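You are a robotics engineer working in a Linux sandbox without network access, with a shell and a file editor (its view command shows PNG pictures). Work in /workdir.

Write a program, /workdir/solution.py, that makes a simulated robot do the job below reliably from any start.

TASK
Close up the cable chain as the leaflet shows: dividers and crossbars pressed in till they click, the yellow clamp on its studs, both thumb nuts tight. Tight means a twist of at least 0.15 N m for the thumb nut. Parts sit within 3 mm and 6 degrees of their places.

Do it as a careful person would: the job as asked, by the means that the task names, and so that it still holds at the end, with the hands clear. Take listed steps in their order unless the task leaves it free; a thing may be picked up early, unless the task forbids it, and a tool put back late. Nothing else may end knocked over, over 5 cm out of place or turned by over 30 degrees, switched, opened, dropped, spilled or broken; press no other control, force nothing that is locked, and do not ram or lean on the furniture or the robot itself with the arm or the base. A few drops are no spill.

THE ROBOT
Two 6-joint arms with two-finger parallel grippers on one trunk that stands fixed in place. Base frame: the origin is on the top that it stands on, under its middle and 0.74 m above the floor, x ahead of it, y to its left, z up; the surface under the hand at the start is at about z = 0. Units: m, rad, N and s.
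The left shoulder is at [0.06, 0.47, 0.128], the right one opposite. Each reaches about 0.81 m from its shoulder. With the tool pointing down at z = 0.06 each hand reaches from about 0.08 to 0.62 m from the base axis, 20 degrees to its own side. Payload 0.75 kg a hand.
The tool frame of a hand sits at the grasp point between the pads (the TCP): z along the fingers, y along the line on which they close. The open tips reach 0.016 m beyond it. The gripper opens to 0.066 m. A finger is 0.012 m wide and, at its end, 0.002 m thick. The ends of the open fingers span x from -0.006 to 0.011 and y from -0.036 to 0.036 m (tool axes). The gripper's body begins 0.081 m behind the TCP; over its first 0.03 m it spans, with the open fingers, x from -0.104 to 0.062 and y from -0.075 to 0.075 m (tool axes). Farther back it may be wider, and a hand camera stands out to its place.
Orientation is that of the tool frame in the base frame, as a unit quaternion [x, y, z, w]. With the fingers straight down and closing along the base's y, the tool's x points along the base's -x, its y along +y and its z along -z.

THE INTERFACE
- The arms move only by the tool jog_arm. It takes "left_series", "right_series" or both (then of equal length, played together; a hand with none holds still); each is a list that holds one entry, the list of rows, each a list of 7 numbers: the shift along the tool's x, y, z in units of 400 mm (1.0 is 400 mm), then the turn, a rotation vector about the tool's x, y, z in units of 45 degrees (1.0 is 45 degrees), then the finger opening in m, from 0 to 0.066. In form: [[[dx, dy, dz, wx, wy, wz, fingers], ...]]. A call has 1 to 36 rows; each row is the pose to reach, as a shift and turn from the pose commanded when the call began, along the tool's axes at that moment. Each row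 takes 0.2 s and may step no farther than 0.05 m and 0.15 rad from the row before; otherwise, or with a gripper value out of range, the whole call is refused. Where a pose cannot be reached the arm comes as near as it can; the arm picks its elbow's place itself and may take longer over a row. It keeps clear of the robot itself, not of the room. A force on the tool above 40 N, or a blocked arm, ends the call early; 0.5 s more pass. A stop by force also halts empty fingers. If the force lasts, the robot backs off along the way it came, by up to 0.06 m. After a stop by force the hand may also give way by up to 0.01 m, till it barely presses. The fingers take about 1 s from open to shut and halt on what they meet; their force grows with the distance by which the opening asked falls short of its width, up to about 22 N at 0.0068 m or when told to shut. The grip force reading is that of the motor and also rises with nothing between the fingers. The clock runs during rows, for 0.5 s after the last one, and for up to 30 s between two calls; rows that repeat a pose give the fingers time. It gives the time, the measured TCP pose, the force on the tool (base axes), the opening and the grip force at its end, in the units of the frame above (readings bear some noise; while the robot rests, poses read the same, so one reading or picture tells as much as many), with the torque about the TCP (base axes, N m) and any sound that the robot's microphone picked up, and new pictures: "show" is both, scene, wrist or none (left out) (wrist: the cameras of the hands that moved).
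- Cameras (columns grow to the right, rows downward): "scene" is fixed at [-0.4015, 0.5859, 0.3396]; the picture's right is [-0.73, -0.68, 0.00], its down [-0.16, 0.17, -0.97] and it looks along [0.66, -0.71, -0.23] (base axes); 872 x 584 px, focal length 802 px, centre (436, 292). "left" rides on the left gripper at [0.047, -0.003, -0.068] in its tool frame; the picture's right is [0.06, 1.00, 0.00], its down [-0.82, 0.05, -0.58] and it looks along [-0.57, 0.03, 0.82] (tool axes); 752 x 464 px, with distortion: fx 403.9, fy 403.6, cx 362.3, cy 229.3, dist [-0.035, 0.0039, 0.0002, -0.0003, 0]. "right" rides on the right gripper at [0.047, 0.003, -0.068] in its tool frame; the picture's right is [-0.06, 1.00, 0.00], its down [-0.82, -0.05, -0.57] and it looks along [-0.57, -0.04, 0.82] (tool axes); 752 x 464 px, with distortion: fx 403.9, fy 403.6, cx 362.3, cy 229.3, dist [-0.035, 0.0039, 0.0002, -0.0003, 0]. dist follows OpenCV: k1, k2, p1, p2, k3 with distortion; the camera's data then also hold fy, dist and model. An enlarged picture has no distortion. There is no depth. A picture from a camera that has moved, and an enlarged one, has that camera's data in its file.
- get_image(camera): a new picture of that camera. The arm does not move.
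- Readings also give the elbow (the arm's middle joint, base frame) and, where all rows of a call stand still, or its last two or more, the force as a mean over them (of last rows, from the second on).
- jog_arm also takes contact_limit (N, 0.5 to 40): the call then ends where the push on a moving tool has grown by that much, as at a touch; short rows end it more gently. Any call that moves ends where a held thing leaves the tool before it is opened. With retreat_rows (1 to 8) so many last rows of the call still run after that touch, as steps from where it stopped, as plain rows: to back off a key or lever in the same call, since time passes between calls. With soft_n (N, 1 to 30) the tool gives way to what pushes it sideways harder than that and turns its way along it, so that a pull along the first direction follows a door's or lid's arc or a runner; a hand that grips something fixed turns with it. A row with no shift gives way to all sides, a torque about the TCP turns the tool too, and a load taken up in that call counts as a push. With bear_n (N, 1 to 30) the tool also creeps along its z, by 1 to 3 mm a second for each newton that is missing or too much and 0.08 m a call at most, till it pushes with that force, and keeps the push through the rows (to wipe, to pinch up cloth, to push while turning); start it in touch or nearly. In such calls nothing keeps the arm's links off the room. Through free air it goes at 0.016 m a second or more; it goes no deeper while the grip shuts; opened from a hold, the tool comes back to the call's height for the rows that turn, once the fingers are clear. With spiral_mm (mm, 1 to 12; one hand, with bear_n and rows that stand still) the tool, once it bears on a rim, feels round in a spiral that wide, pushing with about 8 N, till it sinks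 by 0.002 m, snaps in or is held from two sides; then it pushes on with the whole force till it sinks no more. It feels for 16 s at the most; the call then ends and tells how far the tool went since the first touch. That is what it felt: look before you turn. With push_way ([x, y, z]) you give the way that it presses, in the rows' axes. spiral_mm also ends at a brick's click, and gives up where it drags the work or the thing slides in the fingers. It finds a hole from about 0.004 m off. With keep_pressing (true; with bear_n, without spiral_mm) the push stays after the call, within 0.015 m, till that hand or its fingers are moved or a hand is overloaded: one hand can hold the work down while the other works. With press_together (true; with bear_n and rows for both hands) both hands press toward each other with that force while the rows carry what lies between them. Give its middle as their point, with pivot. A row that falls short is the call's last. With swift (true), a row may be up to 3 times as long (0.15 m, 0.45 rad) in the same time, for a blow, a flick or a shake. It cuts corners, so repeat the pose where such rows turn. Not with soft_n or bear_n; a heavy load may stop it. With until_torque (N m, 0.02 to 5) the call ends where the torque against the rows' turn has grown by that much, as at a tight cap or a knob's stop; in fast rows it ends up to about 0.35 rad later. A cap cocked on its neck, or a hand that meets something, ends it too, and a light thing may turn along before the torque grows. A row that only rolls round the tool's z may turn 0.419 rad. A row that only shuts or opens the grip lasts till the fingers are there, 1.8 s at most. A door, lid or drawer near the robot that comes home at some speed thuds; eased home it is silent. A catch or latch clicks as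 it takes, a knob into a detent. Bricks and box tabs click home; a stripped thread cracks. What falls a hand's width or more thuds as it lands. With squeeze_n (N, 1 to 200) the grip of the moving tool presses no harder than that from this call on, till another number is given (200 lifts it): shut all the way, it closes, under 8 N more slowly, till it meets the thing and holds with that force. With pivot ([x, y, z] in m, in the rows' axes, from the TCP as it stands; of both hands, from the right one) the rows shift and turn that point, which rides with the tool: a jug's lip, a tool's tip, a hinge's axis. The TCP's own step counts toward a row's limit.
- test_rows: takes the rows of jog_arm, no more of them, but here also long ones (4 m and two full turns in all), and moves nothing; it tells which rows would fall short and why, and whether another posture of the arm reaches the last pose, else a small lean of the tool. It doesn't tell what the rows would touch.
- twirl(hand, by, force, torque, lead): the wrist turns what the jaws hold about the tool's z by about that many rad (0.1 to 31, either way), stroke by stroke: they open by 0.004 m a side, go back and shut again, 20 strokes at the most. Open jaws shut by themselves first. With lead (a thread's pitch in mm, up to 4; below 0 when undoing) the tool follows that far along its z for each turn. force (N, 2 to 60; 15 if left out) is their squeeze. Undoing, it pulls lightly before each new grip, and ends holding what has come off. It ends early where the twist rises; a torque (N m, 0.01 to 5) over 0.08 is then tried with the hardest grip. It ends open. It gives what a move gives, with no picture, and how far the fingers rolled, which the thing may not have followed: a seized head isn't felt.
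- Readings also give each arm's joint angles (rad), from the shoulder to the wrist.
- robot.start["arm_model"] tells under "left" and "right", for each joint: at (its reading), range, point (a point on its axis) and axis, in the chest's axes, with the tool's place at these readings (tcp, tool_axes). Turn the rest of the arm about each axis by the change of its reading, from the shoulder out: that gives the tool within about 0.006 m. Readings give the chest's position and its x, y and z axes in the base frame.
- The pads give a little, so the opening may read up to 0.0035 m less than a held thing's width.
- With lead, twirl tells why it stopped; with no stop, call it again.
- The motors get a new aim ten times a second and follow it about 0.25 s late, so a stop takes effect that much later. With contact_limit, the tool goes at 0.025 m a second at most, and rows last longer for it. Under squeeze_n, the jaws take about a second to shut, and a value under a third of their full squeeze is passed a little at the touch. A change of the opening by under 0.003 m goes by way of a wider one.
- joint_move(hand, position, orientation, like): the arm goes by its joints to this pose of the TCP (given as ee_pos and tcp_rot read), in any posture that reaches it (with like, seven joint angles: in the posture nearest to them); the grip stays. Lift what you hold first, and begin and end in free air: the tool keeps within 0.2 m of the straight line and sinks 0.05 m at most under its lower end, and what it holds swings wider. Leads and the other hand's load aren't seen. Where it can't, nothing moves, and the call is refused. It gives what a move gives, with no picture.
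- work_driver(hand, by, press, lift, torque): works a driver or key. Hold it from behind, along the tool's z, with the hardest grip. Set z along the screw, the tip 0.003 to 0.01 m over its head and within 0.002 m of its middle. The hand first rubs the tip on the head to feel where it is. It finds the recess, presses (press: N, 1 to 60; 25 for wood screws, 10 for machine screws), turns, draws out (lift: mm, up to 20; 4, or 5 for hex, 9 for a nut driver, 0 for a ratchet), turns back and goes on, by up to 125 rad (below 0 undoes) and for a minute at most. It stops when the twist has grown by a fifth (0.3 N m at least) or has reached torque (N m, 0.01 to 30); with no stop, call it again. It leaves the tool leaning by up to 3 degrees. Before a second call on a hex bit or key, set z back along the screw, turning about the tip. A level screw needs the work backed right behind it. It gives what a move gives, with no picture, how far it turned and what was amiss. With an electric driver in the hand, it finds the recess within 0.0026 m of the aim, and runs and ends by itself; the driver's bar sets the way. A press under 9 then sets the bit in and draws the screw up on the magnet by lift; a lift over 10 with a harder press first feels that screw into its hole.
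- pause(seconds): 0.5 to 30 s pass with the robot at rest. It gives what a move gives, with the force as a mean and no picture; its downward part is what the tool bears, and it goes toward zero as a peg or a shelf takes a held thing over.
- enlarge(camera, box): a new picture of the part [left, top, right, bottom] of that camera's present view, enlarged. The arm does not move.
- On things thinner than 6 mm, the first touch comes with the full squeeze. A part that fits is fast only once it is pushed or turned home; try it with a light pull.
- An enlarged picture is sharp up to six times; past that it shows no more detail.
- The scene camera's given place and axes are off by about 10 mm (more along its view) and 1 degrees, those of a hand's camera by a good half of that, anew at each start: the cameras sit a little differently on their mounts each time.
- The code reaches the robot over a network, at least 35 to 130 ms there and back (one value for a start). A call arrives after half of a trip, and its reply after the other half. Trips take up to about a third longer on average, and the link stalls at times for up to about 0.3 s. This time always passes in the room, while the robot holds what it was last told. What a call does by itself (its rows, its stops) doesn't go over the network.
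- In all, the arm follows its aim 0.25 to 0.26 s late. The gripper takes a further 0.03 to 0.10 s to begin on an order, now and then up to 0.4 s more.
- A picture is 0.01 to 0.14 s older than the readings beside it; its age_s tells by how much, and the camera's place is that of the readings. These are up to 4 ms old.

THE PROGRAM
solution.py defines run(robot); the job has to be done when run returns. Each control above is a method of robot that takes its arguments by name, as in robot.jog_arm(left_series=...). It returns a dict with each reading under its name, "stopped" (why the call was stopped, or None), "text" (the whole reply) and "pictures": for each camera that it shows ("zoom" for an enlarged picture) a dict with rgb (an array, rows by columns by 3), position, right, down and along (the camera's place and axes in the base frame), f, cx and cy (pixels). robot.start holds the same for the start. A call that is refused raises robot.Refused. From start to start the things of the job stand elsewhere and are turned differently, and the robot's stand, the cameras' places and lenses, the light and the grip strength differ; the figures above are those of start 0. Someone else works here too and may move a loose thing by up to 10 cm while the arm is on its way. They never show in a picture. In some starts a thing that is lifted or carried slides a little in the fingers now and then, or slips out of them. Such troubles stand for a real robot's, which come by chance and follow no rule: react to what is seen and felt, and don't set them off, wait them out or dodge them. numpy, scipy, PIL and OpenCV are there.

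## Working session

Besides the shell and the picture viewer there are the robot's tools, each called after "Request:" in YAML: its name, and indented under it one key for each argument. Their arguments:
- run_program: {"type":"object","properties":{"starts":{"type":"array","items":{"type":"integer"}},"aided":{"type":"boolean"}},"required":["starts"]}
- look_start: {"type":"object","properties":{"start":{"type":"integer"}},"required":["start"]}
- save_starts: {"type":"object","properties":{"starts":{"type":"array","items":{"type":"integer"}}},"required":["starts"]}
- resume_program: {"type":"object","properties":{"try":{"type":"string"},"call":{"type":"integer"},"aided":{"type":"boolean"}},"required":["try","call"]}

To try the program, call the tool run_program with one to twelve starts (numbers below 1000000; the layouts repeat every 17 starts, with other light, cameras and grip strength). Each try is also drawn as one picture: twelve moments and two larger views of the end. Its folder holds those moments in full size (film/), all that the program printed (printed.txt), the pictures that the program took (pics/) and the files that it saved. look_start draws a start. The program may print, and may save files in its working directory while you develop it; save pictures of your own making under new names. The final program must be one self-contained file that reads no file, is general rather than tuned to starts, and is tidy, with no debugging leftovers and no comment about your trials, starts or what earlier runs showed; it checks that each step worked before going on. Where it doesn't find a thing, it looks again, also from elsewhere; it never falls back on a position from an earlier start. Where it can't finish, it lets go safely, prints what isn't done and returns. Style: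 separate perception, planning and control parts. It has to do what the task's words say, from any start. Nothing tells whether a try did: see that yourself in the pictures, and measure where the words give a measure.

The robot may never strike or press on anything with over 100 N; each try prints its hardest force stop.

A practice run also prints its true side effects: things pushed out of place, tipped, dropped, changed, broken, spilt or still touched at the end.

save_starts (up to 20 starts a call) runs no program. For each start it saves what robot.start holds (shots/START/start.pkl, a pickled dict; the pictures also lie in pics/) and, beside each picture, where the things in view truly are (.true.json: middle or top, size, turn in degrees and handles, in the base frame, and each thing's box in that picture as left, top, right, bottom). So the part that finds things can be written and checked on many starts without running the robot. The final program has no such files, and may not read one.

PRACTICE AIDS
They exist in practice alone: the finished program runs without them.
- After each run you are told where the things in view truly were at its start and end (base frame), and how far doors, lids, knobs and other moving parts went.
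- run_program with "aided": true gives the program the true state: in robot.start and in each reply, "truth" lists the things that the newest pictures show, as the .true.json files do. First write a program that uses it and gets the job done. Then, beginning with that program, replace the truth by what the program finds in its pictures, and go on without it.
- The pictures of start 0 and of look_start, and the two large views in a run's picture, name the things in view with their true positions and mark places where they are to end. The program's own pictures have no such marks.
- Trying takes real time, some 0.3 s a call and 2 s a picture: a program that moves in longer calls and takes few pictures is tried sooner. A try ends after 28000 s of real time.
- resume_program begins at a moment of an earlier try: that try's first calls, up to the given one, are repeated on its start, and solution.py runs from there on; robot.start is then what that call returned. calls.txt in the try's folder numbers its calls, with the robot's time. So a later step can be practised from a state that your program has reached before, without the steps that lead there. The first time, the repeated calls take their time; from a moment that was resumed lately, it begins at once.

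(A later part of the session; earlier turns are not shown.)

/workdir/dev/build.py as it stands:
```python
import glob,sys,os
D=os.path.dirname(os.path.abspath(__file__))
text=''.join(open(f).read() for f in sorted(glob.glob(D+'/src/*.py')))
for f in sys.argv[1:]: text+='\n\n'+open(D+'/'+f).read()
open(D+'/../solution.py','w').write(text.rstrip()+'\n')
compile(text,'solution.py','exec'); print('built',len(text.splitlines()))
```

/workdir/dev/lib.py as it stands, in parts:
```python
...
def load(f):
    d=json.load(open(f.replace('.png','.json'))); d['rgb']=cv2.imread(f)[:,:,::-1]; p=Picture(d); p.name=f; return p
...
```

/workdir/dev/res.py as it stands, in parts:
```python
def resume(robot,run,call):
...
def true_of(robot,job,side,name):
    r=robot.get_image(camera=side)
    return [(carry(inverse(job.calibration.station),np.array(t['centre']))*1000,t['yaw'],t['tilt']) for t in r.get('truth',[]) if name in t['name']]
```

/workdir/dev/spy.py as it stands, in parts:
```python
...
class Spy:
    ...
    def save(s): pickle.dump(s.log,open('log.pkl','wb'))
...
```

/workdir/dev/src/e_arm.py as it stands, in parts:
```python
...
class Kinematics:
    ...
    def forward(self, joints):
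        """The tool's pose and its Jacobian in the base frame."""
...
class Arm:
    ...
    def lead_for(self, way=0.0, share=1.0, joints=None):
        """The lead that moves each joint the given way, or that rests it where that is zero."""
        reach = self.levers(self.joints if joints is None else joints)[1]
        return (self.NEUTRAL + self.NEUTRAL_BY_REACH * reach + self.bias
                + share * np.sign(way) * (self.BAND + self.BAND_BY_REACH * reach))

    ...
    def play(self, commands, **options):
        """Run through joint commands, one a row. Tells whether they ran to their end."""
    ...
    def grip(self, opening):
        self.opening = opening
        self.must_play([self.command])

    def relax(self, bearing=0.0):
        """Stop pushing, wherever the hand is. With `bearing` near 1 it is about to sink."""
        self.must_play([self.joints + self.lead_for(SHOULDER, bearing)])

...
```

```bash
cd /workdir/dev; cat src/e_arm.py
```

```text
# ======================================================================================
# Control: kinematics, calibration and moves
# ======================================================================================

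SIDES = ('left', 'right')
MOVING_JOINTS = [0, 1, 3, 4, 5, 6]
TRIM_JOINTS = [0, 4, 5]
SHOULDER, WRIST_ROLL = np.eye(6)[[1, 5]]
DOWN = np.diag([-1.0, 1.0, -1.0, 1.0])
WIDE_OPEN = 0.066


class Kinematics:
    """An arm's chain of joints as the robot describes it."""

    def __init__(self, description, chest):
        self.rest, self.limits, points, axes = (np.array(description[key])[MOVING_JOINTS]
                                                for key in ('at', 'range', 'point', 'axis'))
        self.points, self.axes = points + chest, unit(axes)
        self.skews = np.cross(np.eye(3), self.axes[:, None])
        tool = Rotation.from_matrix(np.array(description['tool_axes']).T)
        self.tool = pose(np.add(description['tcp'], chest), tool.as_rotvec())

    def forward(self, joints):
        """The tool's pose and its Jacobian in the base frame."""
        t, step, points, axes = np.eye(4), np.eye(4), np.zeros((6, 3)), np.zeros((6, 3))
        for k, (angle, skew) in enumerate(zip(joints - self.rest, self.skews)):
            points[k], axes[k] = carry(t, self.points[k]), t[:3, :3] @ self.axes[k]
            step[:3, :3] = np.eye(3) + np.sin(angle) * skew + (1 - np.cos(angle)) * skew @ skew
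            step[:3, 3] = self.points[k] - step[:3, :3] @ self.points[k]
            t = t @ step
        t = t @ self.tool
        return t, np.vstack([np.cross(axes, t[:3, 3] - points).T, axes.T])

    def solve(self, target, joints):
        """The joint angles next to the given ones that come closest to the target."""
        joints = joints.copy()
        for _ in range(25):
            reached, jacobian = self.forward(joints)
            miss = np.r_[target[:3, 3] - reached[:3, 3], rotvec_of(target @ inverse(reached))]
            if np.abs(miss).max() < 1e-5:
                break
            step = np.linalg.solve(jacobian.T @ jacobian + 1e-6 * np.eye(6), jacobian.T @ miss)
            joints += step / max(1.0, np.abs(step).max() / 0.5)
        return joints

    def rough_posture(self, target):
        """Joint angles with the elbow up from which to solve for a pose."""
        way = target[:3, 3] - self.points[0]
        rest_way = self.tool[:3, 3] - self.points[0]
        swing = wrap(np.arctan2(way[1], way[0]) - np.arctan2(rest_way[1], rest_way[0]), 2 * np.pi)
        joints = np.array([self.rest[0] + swing * self.axes[0, 2], 0.4, 1.2, 0.0, 1.5, 0.0])
        roll = rotvec_of(inverse(self.forward(joints)[0]) @ target)[2]
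        joints[5] = roll * np.sign(self.axes[5] @ self.tool[:3, 2])
        return joints


class Calibration:
    """A Kalman filter for the station's true pose and for what each arm misreads.

    An arm's errors are six joint offsets, the give of shoulder and elbow under their load, and
    a small displacement of the hand on the wrist.
    """

    ARM_DOUBT = np.r_[[0.035] * 6, 0.015, 0.015, [1.2 * MM] * 3, [0.006] * 3]
    STATION_DOUBT = np.array([0.03, 0.03, 0.002, 0.003, 0.003, 0.1])
    DRIFT = np.r_[[0.001] * 6, 0, 0, [0.3 * MM] * 3, [0.0005] * 3]
    SLOT = {'left': slice(6, 20), 'right': slice(20, 34)}

    def __init__(self, kinematics):
        self.kinematics = kinematics
        self.state = np.zeros(34)
        self.doubt = np.diag(np.r_[self.STATION_DOUBT, self.ARM_DOUBT, self.ARM_DOUBT] ** 2)
        self.first_guess = np.eye(4)
        self.last_joints = {}

    @property
    def station(self):
        return self.first_guess @ pose(self.state[:3], self.state[3:6])

    def hand(self, side, joints):
        """Where the hand truly is at these joint readings, and how that depends on the state."""
        errors, arm = self.state[self.SLOT[side]], self.kinematics[side]
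        load = -arm.forward(joints)[1][2, 1:3]
        tool, jacobian = arm.forward(joints + errors[:6] + np.r_[0, errors[6:8] * load, 0, 0, 0])
        change = np.zeros((6, len(self.state)))
        change[:, self.SLOT[side]] = np.c_[jacobian, jacobian[:, 1:3] * load,
                                           np.kron(np.eye(2), tool[:3, :3])]
        return tool @ pose(errors[8:11], errors[11:]), change

    def joints(self, side, hand, near):
        """The joint readings at which the hand truly has this pose."""
        arm, joints = self.kinematics[side], near
        for _ in range(3):
            error = inverse(self.hand(side, joints)[0]) @ arm.forward(joints)[0]
            joints = arm.solve(hand @ error, joints)
        return joints

    def _expect(self, side, joints):
        """The station's pose in the hand's frame, and how that changes with the state."""
        hand, change = self.hand(side, joints)
        station = self.station
        at_station = change[:3] + np.cross(change[3:].T, (station - hand)[:3, 3]).T
        change = -np.vstack([station[:3, :3].T @ at_station, station[:3, :3].T @ change[3:]])
        change[:, :6] = np.eye(6)
        return inverse(hand) @ station, change

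    def sighting_doubt(self, side, joints):
        """A generous covariance for where the station will be seen from the hand."""
        change, doubt = self._expect(side, joints)[1], self.doubt.copy()
        doubt[self.SLOT[side], self.SLOT[side]] += np.diag(self.DRIFT ** 2)
        return 16 * change @ doubt @ change.T

    def learn(self, side, joints, seen, doubt):
        """Take in the station's pose as seen from the hand, with that sighting's covariance."""
        travel = np.abs(joints - self.last_joints.get(side, joints)).max()
        self.last_joints[side] = joints
        slot = self.SLOT[side]
        self.doubt[slot, slot] += np.diag(self.DRIFT ** 2) * min(0.1 + 2 * travel, 1.0)
        before = self.state.copy()
        for _ in range(3):
            expected, change = self._expect(side, joints)
            miss = twist_of(inverse(expected) @ seen) + change @ (self.state - before)
            gain = self.doubt @ change.T @ np.linalg.inv(change @ self.doubt @ change.T + doubt)
            self.state = before + gain @ miss
        self.doubt = self.doubt - gain @ change @ self.doubt


class Arm:
    """One arm's readings and moves. Its poses are true poses of the hand in the station's frame.

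    Friction holds each joint until its command leads it by more than a band around a neutral
    value; at the shoulder both grow with the hand's reach. `bias` is a running correction to the
    neutral values, and `command` an estimate of the last command.
    """

    NEUTRAL = np.array([0.0, 0.0037, -0.006, 0.0, -0.0006, 0.0])
    BAND = np.array([0.0024, 0.0057, 0.007, 0.002, 0.0033, 0.003])
    NEUTRAL_BY_REACH, BAND_BY_REACH = -0.058 * SHOULDER, 0.029 * SHOULDER
    BIAS_RANGE = np.array([0.01, 0.008, 0.012, 0.02, 0.016, 0.012])
    STIFFNESS = np.array([270.0, 225.0])

    def __init__(self, robot, side, calibration):
        self.robot, self.side, self.calibration = robot, side, calibration
        self.kinematics = calibration.kinematics[side]
        self.opening = WIDE_OPEN
        self.bias = np.zeros(6)
        self.clicks, self.stopped = 0, None
        self.read(robot.start)
        self.command = self.joints.copy()

    def read(self, reply):
        """Take over a reply; the joints are blended from the rounded pose and angles in it."""
        self.reply = reply
        angles = np.array(reply[self.side + '_joint angles'])[MOVING_JOINTS]
        tool, jacobian = self.kinematics.forward(angles)
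        read = Rotation.from_quat(reply[self.side + '_tcp_rot']).as_rotvec()
        miss = np.r_[reply[self.side + '_ee_pos'] - tool[:3, 3],
                     rotvec_of(pose(rotvec=read) @ inverse(tool))]
        weighted = jacobian.T * [100, 100, 100, 1, 1, 1]
        self.joints = angles + np.linalg.solve(weighted @ jacobian + np.eye(6), weighted @ miss)
        self.gap = reply[self.side + '_finger_gap']
        self.twist = -np.dot(reply[self.side + '_moment'], tool[:3, 2])
        self.clicks += reply['text'].count('snap') - reply['text'].count('pop')

    def hand_at(self, joints):
        return inverse(self.calibration.station) @ self.calibration.hand(self.side, joints)[0]

    @property
    def hand(self):
        return self.hand_at(self.joints)

    @property
    def fingertips(self):
        return carry(self.hand, FINGERTIP)

    @property
    def shoulder(self):
        return carry(inverse(self.calibration.station), self.kinematics.points[1])

    @property
    def lag(self):
        return self.command - self.joints

    def posture(self, hand):
        """The joint readings at which the hand has this pose, or None if it is out of reach."""
        hand = self.calibration.station @ hand
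        joints = self.calibration.joints(self.side, hand, self.kinematics.rough_posture(hand))
        distance, angle = apart(self.calibration.hand(self.side, joints)[0], hand)
        limits = self.kinematics.limits
        inside = np.all((joints > limits[:, 0] + 0.08) & (joints < limits[:, 1] - 0.08))
        return joints if inside and distance < MM and angle < 0.5 else None

    def levers(self, joints):
        """How far the hand sinks with each joint's turn."""
        return -self.kinematics.forward(joints)[1][2]

    def lead_for(self, way=0.0, share=1.0, joints=None):
        """The lead that moves each joint the given way, or that rests it where that is zero."""
        reach = self.levers(self.joints if joints is None else joints)[1]
        return (self.NEUTRAL + self.NEUTRAL_BY_REACH * reach + self.bias
                + share * np.sign(way) * (self.BAND + self.BAND_BY_REACH * reach))

    def _learn_bias(self, change):
        self.bias = np.clip(self.bias + change, -self.BIAS_RANGE, self.BIAS_RANGE)

    def _rows(self, commands):
        """The commands with more put in between wherever a step is too long for one row."""
        rows, before = [], self.command
        for command in commands:
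            distance, angle = apart(*(self.kinematics.forward(c)[0] for c in (before, command)))
            only_rolls = np.abs(command - before)[:5].max() < 1e-9
            count = 1 + int(max(distance / 0.049, angle / (23.5 if only_rolls else 8.4)))
            rows += list(np.linspace(before, command, count + 1)[1:])
            before = command
        return rows

    def _series(self, commands):
        """Joint commands as the rows that the robot takes."""
        back = inverse(self.kinematics.forward(self.command)[0])
        twists = [twist_of(back @ self.kinematics.forward(c)[0]) for c in commands]
        return {self.side + '_series': [[
            [*(t[:3] / 0.4).tolist(), *(t[3:] / (np.pi / 4)).tolist(), float(self.opening)]
            for t in twists]]}

    def meets_itself(self, hand):
        """Whether the robot would refuse a pose, or one a little beyond, to keep clear of itself."""
        inward = unit((self.shoulder - hand[:3, 3]) * (1, 1, 0))
        joints = self.posture(shift(*(4 * MM * inward - (0, 0, 4 * MM))) @ hand)
        if joints is None or joints[2] < 2.35:
            return False
        rows = np.linspace(self.command, joints, 4)[1:]
        return 'row 3:' in self.robot.test_rows(**self._series(rows))['text']

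    def _call(self, control, **arguments):
        try:
            self.read(control(**arguments))
        except self.robot.Refused as refusal:
            raise Mishap(f'{self.side} arm refused a move: {refusal}') from refusal

    def anchor(self):
        """Rest the arm where it is by an absolute command, so that the command is known exactly."""
        self.command = self.joints + self.lead_for()
        tool = self.kinematics.forward(self.command)[0]
        self._call(self.robot.joint_move, hand=self.side, position=tool[:3, 3].tolist(),
                   orientation=Rotation.from_matrix(tool[:3, :3]).as_quat().tolist(),
                   like=np.insert(self.joints, 2, 0.0).tolist())

    def play(self, commands, **options):
        """Run through joint commands, one a row. Tells whether they ran to their end."""
        commands = self._rows(commands)
        for first in range(0, len(commands), 36):
            part = commands[first:first + 36]
            self._call(self.robot.jog_arm, **self._series(part), **options)
            self.command, self.stopped = part[-1], self.reply['stopped']
            if self.stopped or 'out of reach' in self.reply['text']:
                self.anchor()
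            if self.stopped:
                return False
        return True

    def must_play(self, commands):
        if not self.play(commands):
            raise Mishap(f'{self.side} arm {self.stopped}')

    def line(self, start, end, step):
        """Postures that lead the tool in a straight line, starting and ending gently."""
        a, b = self.kinematics.forward(start)[0], self.kinematics.forward(end)[0]
        length = np.linalg.norm(b[:3, 3] - a[:3, 3])
        sweep = np.abs(end - start)
        rolling = max(sweep[3], abs(end[5] - start[5] - (end[0] - start[0])), sweep[5] - sweep[0])
        count = int(np.ceil(1.25 * max(length / step, apart(a, b)[1] / 7.5, rolling / 0.14, 0.1)))
        postures = []
        for share in np.arange(1, count + 1) / count:
            share = 0.5 * share + 0.5 * share * share * (3 - 2 * share)
            joints = start + share * (end - start)
            target = self.kinematics.forward(joints)[0]
            target[:3, 3] = a[:3, 3] + share * (b[:3, 3] - a[:3, 3])
            postures.append(self.kinematics.solve(target, joints))
        return postures

    def move(self, *hands, step=0.045):
        """Go through free air in straight lines, with the lead that each joint's friction asks for."""
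        path, before = [self.joints], self.hand
        for hand in hands:
            distance, angle = apart(before, hand)
            goal = (self.calibration.joints(self.side, self.calibration.station @ hand, path[-1])
                    if distance < 0.03 and angle < 10 else self.posture(hand))
            if goal is None:
                raise Mishap(f'{self.side} arm cannot reach its goal')
            path += self.line(path[-1], goal, step)
            before = hand
        commands, way, held = [], np.zeros(6), self.joints
        for joints in path[1:]:
            moves = np.abs(joints - held) > 0.001
            way, held = np.where(moves, joints - held, way), np.where(moves, joints, held)
            commands.append(joints + self.lead_for(way, joints=joints))
        self.must_play(commands + commands[-1:])
        if apart(self.hand, hands[-1])[0] > 0.025:
            raise Mishap(f'{self.side} arm is held up')
        steady = (path[-1] - path[-4:][0]) * np.sign(way) > 0.01
        self._learn_bias(0.35 * (self.lag - self.lead_for(way)) * steady)

    def grip(self, opening):
        self.opening = opening
        self.must_play([self.command])

    def relax(self, bearing=0.0):
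        """Stop pushing, wherever the hand is. With `bearing` near 1 it is about to sink."""
        self.must_play([self.joints + self.lead_for(SHOULDER, bearing)])

    def unwind(self):
        """Turn back any joint that stands near the end of its range."""
        limits = self.kinematics.limits
        self.must_play([np.clip(self.command, limits[:, 0] + 0.15, limits[:, 1] - 0.15)])

    def landing(self, held, goal, radius):
        """How far from a goal a held frame would land if the shoulder alone lowered it.

        The third number is the turn about the vertical as an arc of the given radius. Also gives
        how the three change with the waist and with the wrist's pitch and roll.
        """
        hand, goal = self.calibration.station @ self.hand, self.calibration.station @ goal
        jacobian = self.kinematics.forward(self.joints)[1]
        rates = jacobian[:3] + np.cross(jacobian[3:].T, hand[:3, :3] @ held[:3, 3]).T
        fall = np.c_[np.eye(2), -rates[:2, 1] / rates[2, 1]]
        miss = np.r_[fall @ (hand @ held - goal)[:3, 3], rotvec_of(hand @ held @ inverse(goal))[2]]
        scale = np.array([1, 1, radius])
        return miss * scale, np.vstack([fall @ rates, jacobian[5]])[:, TRIM_JOINTS] * scale[:, None]

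    def aim(self, held, goal, radius, tolerance=0.5 * MM, tries=10):
        """Trim waist and wrist until the held frame would land on the goal.

        The robot overlooks tiny changes of its command, so each trim comes with a nudge to the
        shoulder that stays within that joint's friction.
        """
        bias = self.bias
        for attempt in range(tries):
            miss, rates = self.landing(held, goal, radius)
            if np.abs(miss).max() < tolerance * (1 + 0.06 * attempt):
                return
            trim = -np.linalg.solve(rates, miss)
            way = np.zeros(6)
            way[TRIM_JOINTS] = trim * (np.abs(trim) * np.linalg.norm(rates, axis=0) > 0.7 * tolerance)
            command = self.joints + 0.9 * way + self.lead_for(way, 0.7)
            self.must_play([command - 0.008 * SHOULDER, command])
            self._learn_bias(0.25 * (self.lag - self.lead_for(way, 0.7)) * (way != 0))
        self.bias = bias

    def sink(self, depth, force=0.0):
        """Lower the hand by the shoulder alone, and press with a force where it is held up."""
        levers = self.levers(self.joints)
        way = SHOULDER * max(depth, 0.3 * MM) / levers[1]
        start = self.joints + self.lead_for(way)
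        way[1:3] += force * levers[1:3] / self.STIFFNESS
        self.must_play([start + way / 2, start + way])
        overshoot = max(0.0, self.lead_for(way)[1] - self.lag[1])
        self._learn_bias(-0.5 * overshoot * SHOULDER)

    def slide(self, way, force):
        """Shift the hand some way while it presses down with a force."""
        goal = self.calibration.joints(self.side, self.calibration.station @ way @ self.hand, self.joints)
        lead = self.lead_for(goal - self.joints)
        lead[1:3] += force * self.levers(self.joints)[1:3] / self.STIFFNESS
        self.must_play(np.linspace(self.joints, goal, 11) + lead)

    def roll(self, angle, pace=0.4, **options):
        """Turn the hand about its own axis, by `pace` rad a row. Tells whether it went all the way."""
        count = max(1, int(np.ceil(abs(angle) / pace)))
        end = self.command + WRIST_ROLL * angle
        return self.play(np.linspace(self.command, end, count + 1)[1:], **options)
```

```bash
cd /workdir/dev; ls; cat e12.py; cat res.py; cat spy.py; ls /workdir; ls /workdir/tries 2>/dev/null | tail -20
```

```text
_e.py
ba.py
ba0.pkl
ba1.pkl
base.py
bp.py
build.py
cov.py
e1.py
e10.py
e11.py
e12.py
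e2.py
e3.py
e4.py
e5.py
e6.py
e7.py
e8.py
e9.py
ed.py
ev.py
fing.py
geo.py
kin0.py
lags.py
lay.py
lg.py
lib.py
m1.py
montage.py
plot.py
res.py
rp.py
s1.py
spy.py
src
src_035
src_038
src_old
sv.py
t1.py
t10.py
t11.py
t12.py
t13.py
t14.py
t15.py
t16.py
t17.py
t18.py
t19.py
t2.py
t20.py
t21.py
t22.py
t23.py
t24.py
t25.py
t26.py
t27.py
t3.py
t30.py
t31.py
t32.py
t33.py
t34.py
t35.py
t36.py
t37.py
t4.py
t40.py
t41.py
t42.py
t5.py
t6.py
t7.py
t8.py
t9.py
tc.sh
x1.py
def go(robot):
    job=resume(robot,'039_start204',490); a=job.arms[1]; w=job.workers[a]
    def show(tag): print(tag,'tips',a.fingertips*1000,'gap %.1f'%(a.gap*1000),'F',np.array(a.reply['right_wrist_force']),[np.r_[t[0],t[1:]] for t in true_of(robot,job,'right','nut') if t[0][1]<-200],a.stopped and a.stopped[:50])
    K=np.array([110.,270,225,60,60,40])
    a.grip(0); show('shut'); q0=a.joints.copy()
    for name,f in (('down',(0,0,-1)),('+y',(0,1,0)),('-x',(-1,0,0)),('-y',(0,-1,0)),('+x',(1,0,0)),('up',(0,0,1))):
        for F in (15,28):
            J=a.kinematics.forward(a.joints)[1][:3]; tau=J.T@np.array(f,float)*F
            c=a.joints+a.lead_for(tau,0.5)+tau/K
            a.play([(a.command+c)/2,c,c,c]); show('%s %d'%(name,F))
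        a.relax()
        if a.gap<.01: break
def resume(robot,run,call):
    import glob
    snaps=[s for s in pickle.load(open(glob.glob('/workdir/runs/'+run+'*')[0]+'/snaps.pkl','rb')) if s['call']<=call]
    st=pickle.load(open('/workdir/shots/0/start.pkl','rb'))
    now=robot.start
    robot.start={**st,**{k:v for k,v in now.items() if k!='pictures'}}
    job=Job(robot); restore(job,snaps[-1])
    for a in job.arms:
        c=a.clicks; a.read(now); a.clicks=c; a.opening=0.0 if now[a.side+'_finger_force']>5 else max(a.gap,0.0); a.anchor()
    return job
def true_of(robot,job,side,name):
    r=robot.get_image(camera=side)
    return [(carry(inverse(job.calibration.station),np.array(t['centre']))*1000,t['yaw'],t['tilt']) for t in r.get('truth',[]) if name in t['name']]
import pickle, time, traceback
np.set_printoptions(precision=1,suppress=True,linewidth=220)
def tw(t): v=twist_of(t); return np.r_[v[:3]*1000,np.degrees(v[3:])]
def extra(r):
    return ' | '.join(l for l in r['text'].split('\n') if not l.startswith(('left_','right_','stopped','chest','time_s','left joints','right joints')))
TRACE=open('trace.txt','w'); SPY=None; LIMIT=1400
def say(*a):
    print('[%d %.0fs p%d]'%(len(SPY.log),SPY.last['time_s'],SPY.pics),*a,file=TRACE,flush=True)
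class Spy:
    def __init__(s,r):
        global SPY; SPY=s; s._r=r; s.start=r.start; s.Refused=r.Refused; s.log=[]; s.last=r.start; s.pics=0
    def __getattr__(s,name):
        def call(**kw):
            if s.last['time_s']>LIMIT: raise TimeoutError
            r=getattr(s._r,name)(**kw); s.last=r if 'time_s' in r else s.last; s.pics+=len(r.get('pictures',{}))
            s.log.append((name,kw,{**{k:v for k,v in r.items() if k!='pictures'},'shown':list(r.get('pictures',{}))}))
            if name not in('get_image','test_rows') and (r['stopped'] or 'heard' in r['text'] or 'reach' in r['text']): say('   !',(r['stopped'] or '')[:90],extra(r)[:160] if not r['stopped'] else r.get('heard'))
            return r
        return call
    def save(s): pickle.dump(s.log,open('log.pkl','wb'))
def hook(cls,name,after=None,before=None):
    f=getattr(cls,name)
    def g(self,*a,**k):
        if before: before(self,*a,**k)
        r=f(self,*a,**k)
        if after: after(self,r,*a,**k)
        return r
    setattr(cls,name,g)
KINDS=list(SEATS); SNAPS=[]; JOB=None
def state(job):
    c=job.calibration; b=job.bench; P=lambda L:[(KINDS.index(p.kind),p.placed,p.failed_holds) for p in L]
    return dict(cal=(c.state.copy(),c.doubt.copy(),c.first_guess,dict(c.last_joints)),loose=P(b.loose),fitted=P(b.fitted),leaflet=b.leaflet,
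        arms=[dict(opening=a.opening,bias=a.bias.copy(),command=a.command,joints=a.joints,gap=a.gap,clicks=a.clicks) for a in job.arms],
        workers=[(w.eye.mount,w.load and KINDS.index(w.load.kind),w.grip) for w in job.workers.values()],busy=job.busy and job.arms.index(job.busy.arm),
        call=len(SPY.log),pic=SPY.pics)
def restore(job,st):
    c=job.calibration; b=job.bench; c.state,c.doubt,c.first_guess,c.last_joints=pickle.loads(pickle.dumps(st['cal']))
    def P(L):
        out=[]
        for k,pl,f in L: out.append(Part(KINDS[k],pl)); out[-1].failed_holds=list(f)
        return out
    b.loose,b.fitted,b.leaflet=P(st['loose']),P(st['fitted']),st['leaflet']
    for a,d in zip(job.arms,st['arms']): a.__dict__.update(pickle.loads(pickle.dumps(d)))
    for w,(m,l,g) in zip(job.workers.values(),st['workers']): w.eye.mount,w.grip=m,g; w.load=None if l is None else Part(KINDS[l],np.eye(4))
    job.busy=None if st['busy'] is None else job.workers[job.arms[st['busy']]]
    for k,seats in job.open_seats.items(): seats[:]=[s for s in seats if not any(p.kind is k and np.allclose(p.placed[:3,3],s[:3,3],atol=.004) for p in b.fitted)]
def keep(job): global JOB; JOB=job
hook(Job,'__init__',lambda j,r,*a: keep(j))
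hook(Eye,'shoot',lambda e,r: SNAPS.append(dict(state(JOB),side=e.arm.side,tag='pic')))
def _fit_part(j,kind,seat): SNAPS.append(dict(state(j),tag='part')); say('=====',kind.name,seat[:3,3]*1000)
hook(Job,'fit_part',before=_fit_part)
hook(Job,'survey',lambda j,r: say('survey',tw(j.calibration.station),[j.bench.missing(k) for k in KINDS],'leaflet',None if j.bench.leaflet is None else tw(j.bench.leaflet),*['\n    %s %s'%(p.kind.name,tw(p.placed)) for p in j.bench.loose if p.kind is not DIVIDERS]))
def _learn(b,view,fit):
    if fit.count: say('    sight %.2f %d'%(fit.support,fit.count),tw(inverse(fit.placed)@view.hand)[:3]-tw(view.hand)[:3])
hook(Bench,'_learn',before=_learn)
hook(Bench,'fit',lambda b,r,view,part,*a,**k: b.calibration.last_joints and JOB.busy and say('    fit',part.kind.name,*(('%.2f %d'%(r.support,r.count),'at',r.placed[:3,3]*1000,'change',tw(inverse(part.placed)@r.placed)) if r else ('NONE at',part.placed[:3,3]*1000))))
hook(Worker,'approach',before=lambda w,p: say(' approach',w.arm.side,'cost %.1f margin %.0f final %s'%(p.cost,p.margin*1000,p.final),'part',p.part.placed[:3,3]*1000,'yaw %.0f>%.0f lean %.0f'%(heading(p.grasp@DOWN),heading(p.goal@inverse(p.grip)@DOWN),np.degrees(np.arcsin((p.goal@inverse(p.grip))[2,0])))))
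hook(Worker,'pick',lambda w,r,p: say(' picked gap %.1f'%(w.arm.gap*1000),tw(w.grip@inverse(p.grip))))
GOAL=None
def _ins(w,goal): global GOAL; GOAL=goal
hook(Worker,'insert',before=_ins); hook(Worker,'lay_down',before=_ins)
def _rel(a):
    w=JOB.workers[a]
    return ('load',np.r_[(a.hand@w.grip-GOAL)[:3,3]*1000,np.degrees(rotvec_of(a.hand@w.grip@inverse(GOAL)))]) if w.load and GOAL is not None else ('tips',a.fingertips*1000)
N0=0
def _aim0(a,*x,**k): global N0; N0=len(SPY.log)
hook(Arm,'aim',lambda a,r,held,goal,radius,**k: say('    aim %d calls'%(len(SPY.log)-N0),a.landing(held,goal,radius)[0]*1000),_aim0)
hook(Arm,'sink',lambda a,r,depth,force=0: say('    sink %.1f %dN'%(depth*1000,force),*_rel(a),'F',np.array(a.reply[a.side+'_wrist_force'])))
hook(Arm,'roll',lambda a,r,angle,**k: angle>0 and say('    roll',r,'j %.2f twist %.2f gap %.1f'%(a.joints[5],a.twist,a.gap*1000),carry(a.hand,(0,0,.016))*1000))
hook(Worker,'tighten',lambda w,r: say('  tighten',r,'twist %.2f'%w.arm.twist))
for _n in ('release','lay_down','press_on','inspect','screw'): hook(Worker,_n,before=lambda w,*a,_n=_n: say(' ',_n))
hook(Job,'recover',before=lambda j: say(' RECOVER')); hook(Job,'search',before=lambda j,k,n: say(' SEARCH',k.name,j.bench.last_lost.get(k,BEHIND_CHAIN)*1000))
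_mi=Mishap.__init__
def _mishap(s,*a): _mi(s,*a); say(' MISHAP',*a)
Mishap.__init__=_mishap
_run=run
def run(robot):
    robot=Spy(robot); t=time.process_time()
    try: (globals().get('go') or _run)(robot)
    except Exception as e: say(traceback.format_exc()); print('CRASH',repr(e))
    finally:
        robot.save(); pickle.dump(SNAPS,open('snaps.pkl','wb')); print('calls',len(robot.log),'pics',robot.pics,'cpu %.0f'%(time.process_time()-t))
hook(Arm,'move',lambda a,r,*h,**k: say('    move',a.side[0],'off',(a.hand-h[-1])[:3,3]*1000,'bias',(a.bias*1000).round()))
hook(Arm,'meets_itself',lambda a,r,h: r and say('    self-collision',h[:3,3]*1000))
dev
pics
runs
shots
solution.py
start0
```

```bash
cd /workdir; ls runs | tail -30; ls runs/041*; cat runs/041*/printed.txt; ls runs | grep -E "start(0|102|204)$"
```

```text
033_start141
033_start142
033_start145
033_start147
034_start137
035_start154
035_start155
035_start156
035_start158
035_start160
035_start161
035_start162
035_start163
035_start165
035_start166
035_start167
035_start169
036_start16
037_start173
037_start178
037_start179
037_start186
038_start190
038_start195
038_start196
038_start197
039_start204
039_start208
040_start204
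041_start204
calls.txt
film
film.png
log.pkl
pics
printed.txt
snaps.pkl
solution.py
trace.txt
shut tips [  57.2 -241.6    8.2] gap 23.0 F [ 1.7  0.9 -0.5] [array([  49.3, -239.1,    7.7, -167. ,    0. ])] None
down 15 tips [  57.4 -241.6    6.1] gap 23.0 F [-2.1  0.2 13.5] [array([  49.3, -239.1,    7.7, -167. ,    0. ])] None
down 28 tips [  57.4 -241.6    5.8] gap 23.0 F [ 2.1 -0.5 33.8] [array([  49.3, -239.1,    7.7, -167. ,    0. ])] None
+y 15 tips [  57.3 -241.8    5.8] gap 23.0 F [ -3.3 -23.7  -0.1] [array([  49.3, -239.1,    7.7, -167. ,    0. ])] None
+y 28 tips [  56.9 -241.1    5.9] gap 23.0 F [ 1.8 -1.  -0.4] [array([  49.3, -239.1,    7.7, -167. ,    0. ])] stopped in row 4 (right hand): the force on the to
-x 15 tips [  56.5 -241.6    6.1] gap 23.0 F [28.9  1.4 -0.4] [array([  49.3, -239.1,    7.7, -167. ,    0. ])] None
-x 28 tips [  56.8 -241.2    6. ] gap 23.0 F [-1.3 -0.6 -0.4] [array([  49.3, -239.1,    7.7, -167. ,    0. ])] stopped in row 3 (right hand): the force on the to
-y 15 tips [  57.2 -241.1    6.1] gap 23.0 F [ 2.1 20.1 -0.5] [array([  49.3, -239.1,    7.7, -167. ,    0. ])] None
-y 28 tips [  68.7 -279.7    2.8] gap 0.0 F [ 0.9  0.1 -1.1] [array([  49.3, -239.1,    7.7, -167. ,    0. ])] stopped in row 4 (right hand): the held thing left
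calls 27 pics 9 cpu 0
028_start0
029_start102
039_start204
040_start204
041_start204
```

View /workdir/start0/pics/000_scene.png

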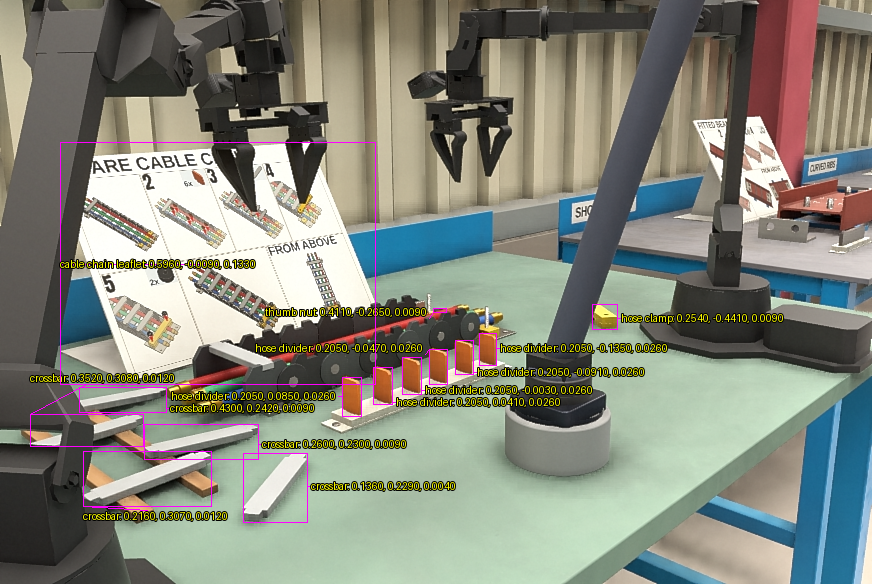

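```bash
cd /workdir; for r in 028_start0 029_start102; do echo == $r; tail -5 runs/$r/printed.txt; grep -n "nut" runs/$r/trace.txt | head -20; done; python3 - <<'E'
import json,glob
for s in (0,):
  for f in glob.glob(f'/workdir/shots/{s}/pics/*.true.json'):
    d=json.load(open(f))
    items=d if isinstance(d,list) else d.get('things',d)
    for t in items:
        if 'nut' in t['name']: print(f,t)
E
ls shots
```

```text
== 028_start0
loose [  2.37   2.04  -0.62   0.31  -0.08 -17.05] 0.71 82 [0.11 0.23 0.91 0.65 0.73 1.48]
[  55.98 -239.9     8.03    0.33   -0.07  -16.95]
[  57.22 -241.58   20.41]
touch [  56.63 -241.92   17.65] [-5.8 -1.5  5.4]
dragged [  83.71 -266.97   13.  ] [-9.  -2.9 -0.2] 
== 029_start102
right [1.11 0.2  1.31 0.3  1.79 1.15] [-3.96  0.9   3.94  1.   -0.41  0.3 ] 36.0 
right [ 0.69 -0.12  1.62 -0.27  1.85 -0.93] [ 0.49  2.14 -2.37  0.2  -0.65  0.03] 39.9 
right [ 1.23 -0.18  1.67 -0.33  1.78 -1.17] [ 2.68  4.75 -2.8   0.69  0.1   0.14] 42.3 
right [ 0.99  0.19  1.46 -0.23  1.38 -2.12] [-0.14 -2.67  9.03 -1.08 -0.34 -0.21] 44.7 
taken ['stopped', 'text', 'taken', 'pictures']
/workdir/shots/0/pics/000_scene.true.json {'name': 'thumb nut', 'centre': [0.453, -0.04, 0.008], 'size': [0.024, 0.024, 0.016], 'yaw': 101.0, 'tilt': 0, 'foot_top_z': [0.0, 0.016]}
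/workdir/shots/0/pics/000_scene.true.json {'name': 'thumb nut', 'centre': [0.411, -0.265, 0.009], 'size': [0.024, 0.024, 0.016], 'yaw': -167.0, 'tilt': 0, 'foot_top_z': [0.001, 0.017], 'box': [433, 308, 446, 312]}
/workdir/shots/0/pics/000_right.true.json {'name': 'thumb nut', 'centre': [0.453, -0.04, 0.008], 'size': [0.024, 0.024, 0.016], 'yaw': 101.0, 'tilt': 0, 'foot_top_z': [0.0, 0.016], 'box': [704, 93, 751, 131]}
/workdir/shots/0/pics/000_right.true.json {'name': 'thumb nut', 'centre': [0.411, -0.265, 0.009], 'size': [0.024, 0.024, 0.016], 'yaw': -167.0, 'tilt': 0, 'foot_top_z': [0.001, 0.017], 'box': [403, 45, 439, 84]}
/workdir/shots/0/pics/000_left.true.json {'name': 'thumb nut', 'centre': [0.453, -0.04, 0.008], 'size': [0.024, 0.024, 0.016], 'yaw': 101.0, 'tilt': 0, 'foot_top_z': [0.0, 0.016], 'box': [217, 169, 236, 201]}
/workdir/shots/0/pics/000_left.true.json {'name': 'thumb nut', 'centre': [0.411, -0.265, 0.009], 'size': [0.024, 0.024, 0.016], 'yaw': -167.0, 'tilt': 0, 'foot_top_z': [0.001, 0.017]}
0
1
10
11
12
13
14
15
16
2
3
4
5
6
7
8
9grep: runs/028_start0/trace.txt: No such file or directory
grep: runs/029_start102/trace.txt: No such file or directory
```

```bash
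cd /workdir; grep -n "nut" runs/039_start204/trace.txt | head -30; ls runs/041_start204/pics
```

```text
32:    thumb nut [  55.9 -240.3    7.6    0.1    0.4    6.9] 
33:    thumb nut [ 98.8 -14.9   7.5   0.1   0.3   7. ]
438:[390 578s p76]     fit thumb nut 0.84 102 at [  55.9 -240.     8. ] change [ 0.   0.3  0.4 -0.3  0.   6.5]
441:[392 579s p77]     fit thumb nut 0.77 156 at [  56.3 -240.2    8.8] change [ 0.3 -0.3  0.8  0.3 -0.5 -0.4]
475:[438 627s p82] ===== thumb nut [ -58. -215.   42.]
476:[438 627s p82]  SEARCH thumb nut [  59.8 -242.4   28.6]
479:[440 630s p83]     fit thumb nut 0.76 53 at [  56.1 -240.     8.2] change [ 1.1 -0.   0.2 -0.   0.1  7.6]
480:[440 630s p83]     fit thumb nut 0.70 49 at [  56.1 -240.    10.6] change [ 1.1 -0.  -8.4 -0.  -0.2  6.6]
481:[440 630s p83]     fit thumb nut NONE at [  55. -240.   32.]
482:[440 630s p83]     fit thumb nut NONE at [  55. -240.   62.]
483:[440 630s p83]     fit thumb nut NONE at [  57.8 -241.3   12. ]
484:[440 630s p83]     fit thumb nut NONE at [  57.8 -241.3   23. ]
485:[440 630s p83]     fit thumb nut NONE at [  55.  -237.5   36. ]
486:[440 630s p83]     fit thumb nut NONE at [  57.5 -240.    66. ]
487:[440 630s p83]     fit thumb nut NONE at [  62.2 -243.8   12. ]
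488:[440 630s p83]     fit thumb nut NONE at [  62.2 -243.8   23. ]
489:[440 630s p83]     fit thumb nut NONE at [  55.  -242.5   36. ]
490:[440 630s p83]     fit thumb nut NONE at [  52.5 -240.    66. ]
494:[442 663s p84]     fit thumb nut 0.82 90 at [  56.  -240.1    8.4] change [-0.1 -0.   0.2 -0.4  0.1  5.5]
498:[444 665s p85]     fit thumb nut 0.79 156 at [  56.1 -239.8    8.6] change [ 0.2  0.2  0.2  0.4 -0.3 -0. ]
507:[465 688s p85] ===== thumb nut [ -58. -215.   42.]
508:[465 688s p85]  SEARCH thumb nut [  60.1 -246.4   28.1]
511:[467 691s p86]     fit thumb nut 0.72 53 at [  56. -240.    8.] change [ 1.  -0.  -0.  -0.   0.   1.4]
512:[467 691s p86]     fit thumb nut 0.70 54 at [  56.  -240.1   10.2] change [ 1.  -0.1 -8.8 -0.3 -0.2 12.4]
513:[467 691s p86]     fit thumb nut NONE at [  55. -240.   32.]
514:[467 691s p86]     fit thumb nut NONE at [  57.8 -241.3   12. ]
515:[467 691s p86]     fit thumb nut NONE at [  57.8 -241.3   23. ]
516:[467 691s p86]     fit thumb nut NONE at [  55.  -237.5   36. ]
517:[467 691s p86]     fit thumb nut NONE at [  55.  -237.5   66. ]
518:[467 691s p86]     fit thumb nut NONE at [  62.2 -243.8   12. ]
543_right.json
543_right.png
545_right.json
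545_right.png
547_right.json
547_right.png
550_right.json
550_right.png
553_right.json
553_right.png
556_right.json
556_right.png
559_right.json
559_right.png
562_right.json
562_right.png
565_right.json
565_right.png
```

```bash
cd /workdir; ls runs/039_start204/pics | grep png | sed -n 74,80p; python3 - <<'E'
from PIL import Image
import glob
fs=sorted(glob.glob('/workdir/runs/039_start204/pics/*.png'))
fs=[f for f in fs if any(k in f for k in ('/390_','/392_','/440_','/442_'))]
print(fs)
W=Image.new('RGB',(1504,928))
for i,f in enumerate(fs[:4]): W.paste(Image.open(f),((i%2)*752,(i//2)*464))
W.save('/tmp/m.png')
E
```

```text
402_left.png
404_left.png
411_left.png
413_left.png
423_left.png
433_right.png
435_right.png
[]
```

View /tmp/m.png

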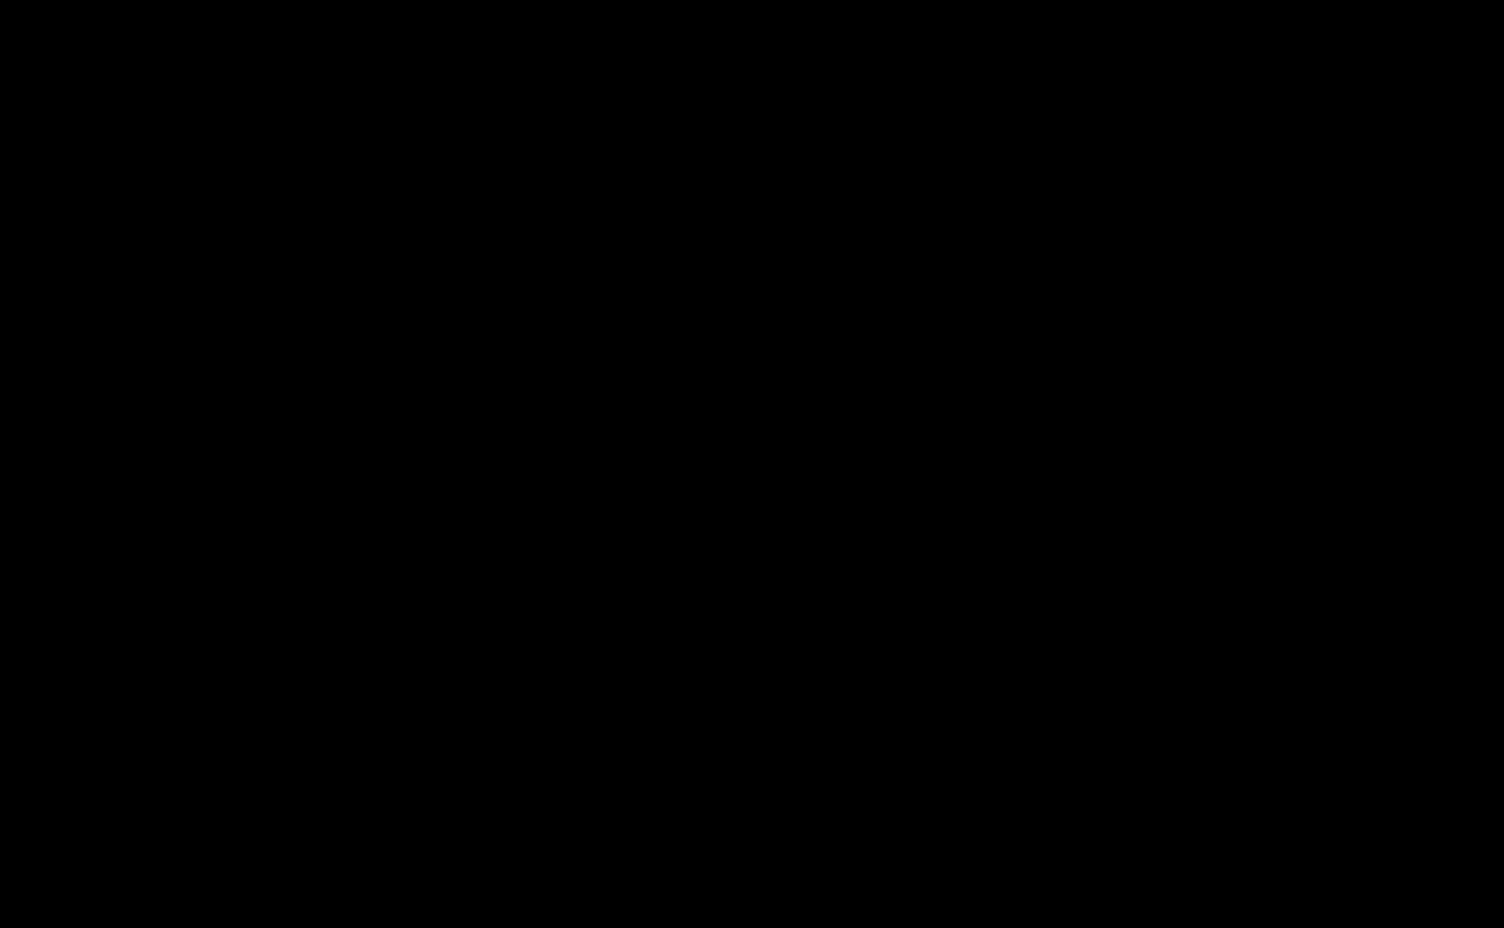

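```bash
cd /workdir; python3 - <<'E'
from PIL import Image
a=Image.open('/workdir/runs/039_start204/pics/433_right.png'); b=Image.open('/workdir/runs/039_start204/pics/435_right.png')
W=Image.new('RGB',(1504,464)); W.paste(a,(0,0)); W.paste(b,(752,0)); W.save('/tmp/m.png')
E
sed -n 436,474p runs/039_start204/trace.txt | cut -c1-200
```

```text
[389 578s p75]     move r off [-0.  -2.1 -1.6] bias [-2. -8. -4. -7.  3.  2.]
[390 578s p76]     sight 0.74 352 [-0.4  0.1  0.3]
[390 578s p76]     fit thumb nut 0.84 102 at [  55.9 -240.     8. ] change [ 0.   0.3  0.4 -0.3  0.   6.5]
[391 579s p76]     move r off [ 0.6 -1.5 -2.4] bias [-1. -8. -4. -7.  4.  3.]
[392 579s p77]     sight 0.69 361 [-0.1 -0.2  0.4]
[392 579s p77]     fit thumb nut 0.77 156 at [  56.3 -240.2    8.8] change [ 0.3 -0.3  0.8  0.3 -0.5 -0.4]
[393 581s p77]     move r off [ 0.1 -1.  -2.5] bias [-1. -8. -3. -7.  3.  3.]
[403 591s p77]     aim 10 calls [-0.1 -0.5  0.1]
[404 592s p77]     sink 7.6 2N tips [  58.1 -242.5   15.2] F [-2.3 -2.2 13.3]
[405 593s p77]     sink 4.4 0N tips [  58.1 -242.4   15.2] F [-5.4 -3.1 10.6]
[408 597s p77]    ! stopped in row 4 (right hand): the held thing left the tool; the commanded pose is now the None
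[409 598s p77]  MISHAP right arm stopped in row 4 (right hand): the held thing left the tool; the commanded pose is now the measured one
[409 598s p77]  RECOVER
[413 602s p77]     move r off [ 1.1 -0.6  3.6] bias [-1. -6. -2. -7.  2.  2.]
[413 602s p77] ===== clamp [   0. -215.   25.]
[414 602s p77]  approach right cost 0.6 margin 6 final True part [-101.8 -417.2    8.3] yaw 145>180 lean 0
[415 604s p77]     move r off [ 0.6 -1.9  2.1] bias [-0. -6. -2. -5.  2.  2.]
[416 604s p78]     fit clamp 1.00 374 at [-100.5 -417.2    9.7] change [ 0.8 -1.   1.5  0.6 -0.2 -0.5]
[417 606s p78]     move r off [ 1.1 -0.8  2. ] bias [ 0. -3. -1. -3.  2.  2.]
[418 606s p79]     fit clamp 1.00 382 at [-100.7 -417.1    9.7] change [-0.1  0.2 -0.1  0.   0.   0.1]
[419 608s p79]     move r off [ 0.9 -0.1  1.1] bias [ 0. -3.  1. -3. -1.  2.]
[420 609s p79]     sink 2.1 0N tips [ -77.3 -433.4    7. ] F [-1.4 -0.5  3.5]
[423 612s p79]     move r off [-0.1 -0.6 -0. ] bias [ 0. -3.  0. -3.  0.  2.]
[423 612s p79]  picked gap 23.5 [-0.5  0.   0.3  0.   0.3  0. ]
[424 615s p79]     move r off [ 0.4 -0.2  0.7] bias [ 0. -2.  0. -3.  0.  3.]
[425 615s p80]     sight 0.75 401 [-0.1  0.4 -0.3]
[425 615s p80]     fit clamp 0.95 360 at [  -0.3 -214.9   82. ] change [ 0.   0.4 -0.3  0.  -0.4 -0.1]
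[426 616s p80]     move r off [-0.2 -0.5  0.3] bias [ 0. -1. -1. -3.  1.  3.]
[427 616s p81]     sight 0.68 341 [ 0.2  0.2 -0.1]
[427 616s p81]     fit clamp 0.94 358 at [   0.1 -215.5   62.3] change [-0. -0.  0. -0. -0.  0.]
[431 621s p81]     aim 4 calls [ 0.1 -0.6  0.1]
[432 622s p81]     sink 7.8 0N load [ 0.4 -0.6 30.5 -0.6  0.1  0. ] F [-1.1 -0.4  1.5]
[433 623s p81]     sink 3.0 3N load [-0.2 -0.9 27.1 -0.9  0.4  0.1] F [1.5 0.6 2.2]
[433 623s p81]   release
[436 626s p81]     move r off [-0.3 -0.5  0.5] bias [ 1. -0. -2. -3.  1.  3.]
[436 626s p81]   inspect
[437 627s p81]     move r off [-0.5  0.6 -0.9] bias [ 1. -0. -2. -3.  3.  3.]
[438 627s p82]     sight 0.72 600 [ 0.2 -0.5  0.2]
[438 627s p82]     fit clamp 0.96 255 at [   0.1 -214.5   24.7] change [ 0.5 -0.1 -0.3  0.2  0.4 -0.1]
```

View /tmp/m.png

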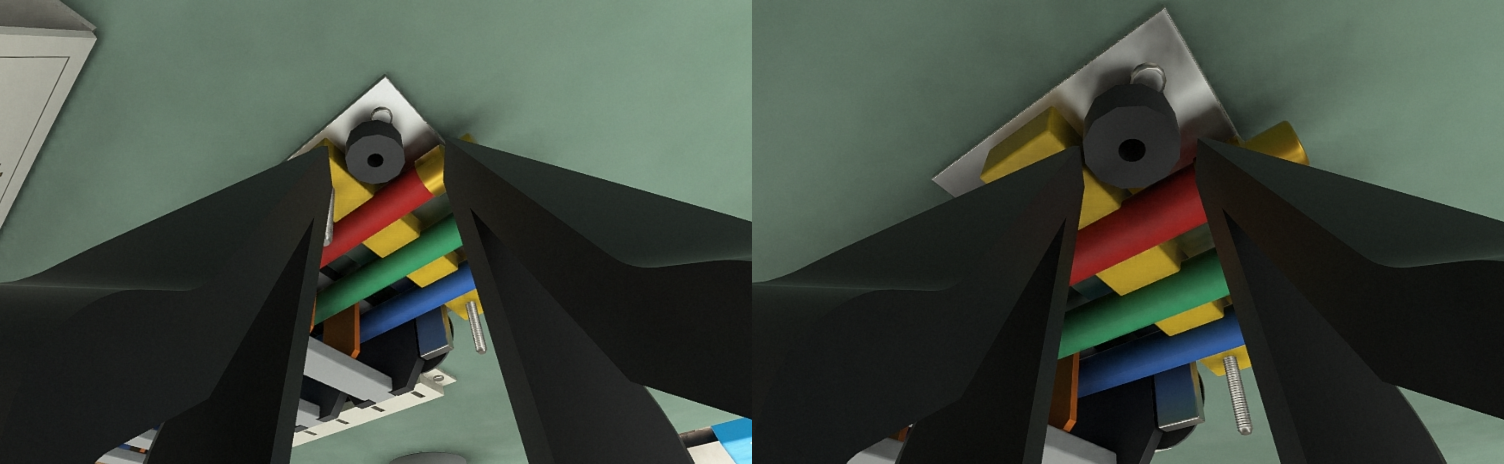

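```bash
cd /workdir/dev; cat > e13.py <<'E'
def go(robot):
    job=resume(robot,'039_start204',490); a=job.arms[1]; w=job.workers[a]
    def show(tag): print(tag,'tips',a.fingertips*1000,'gap %.1f'%(a.gap*1000),'F',np.array(a.reply['right_wrist_force']),[np.r_[t[0],t[1:]] for t in true_of(robot,job,'right','nut') if t[0][1]<-200],a.stopped and a.stopped[:50])
    K=np.array([110.,270,225,60,60,40])
    a.grip(0); show('shut')
    for name,f,Fs in (('down',(0,0,-1),(12,)),('+x',(1,0,0),(10,18)),('up',(0,0,1),(10,16,22,28,34))):
        for F in Fs:
            J=a.kinematics.forward(a.joints)[1][:3]; tau=J.T@np.array(f,float)*F
            c=a.joints+a.lead_for(tau,0.5)+tau/K
            a.play([(a.command+c)/2,c,c,c]); show('%s %d'%(name,F))
            if a.gap<.01: return
        a.relax()
E
python3 build.py spy.py res.py e13.py
```

```text
built 2265
```

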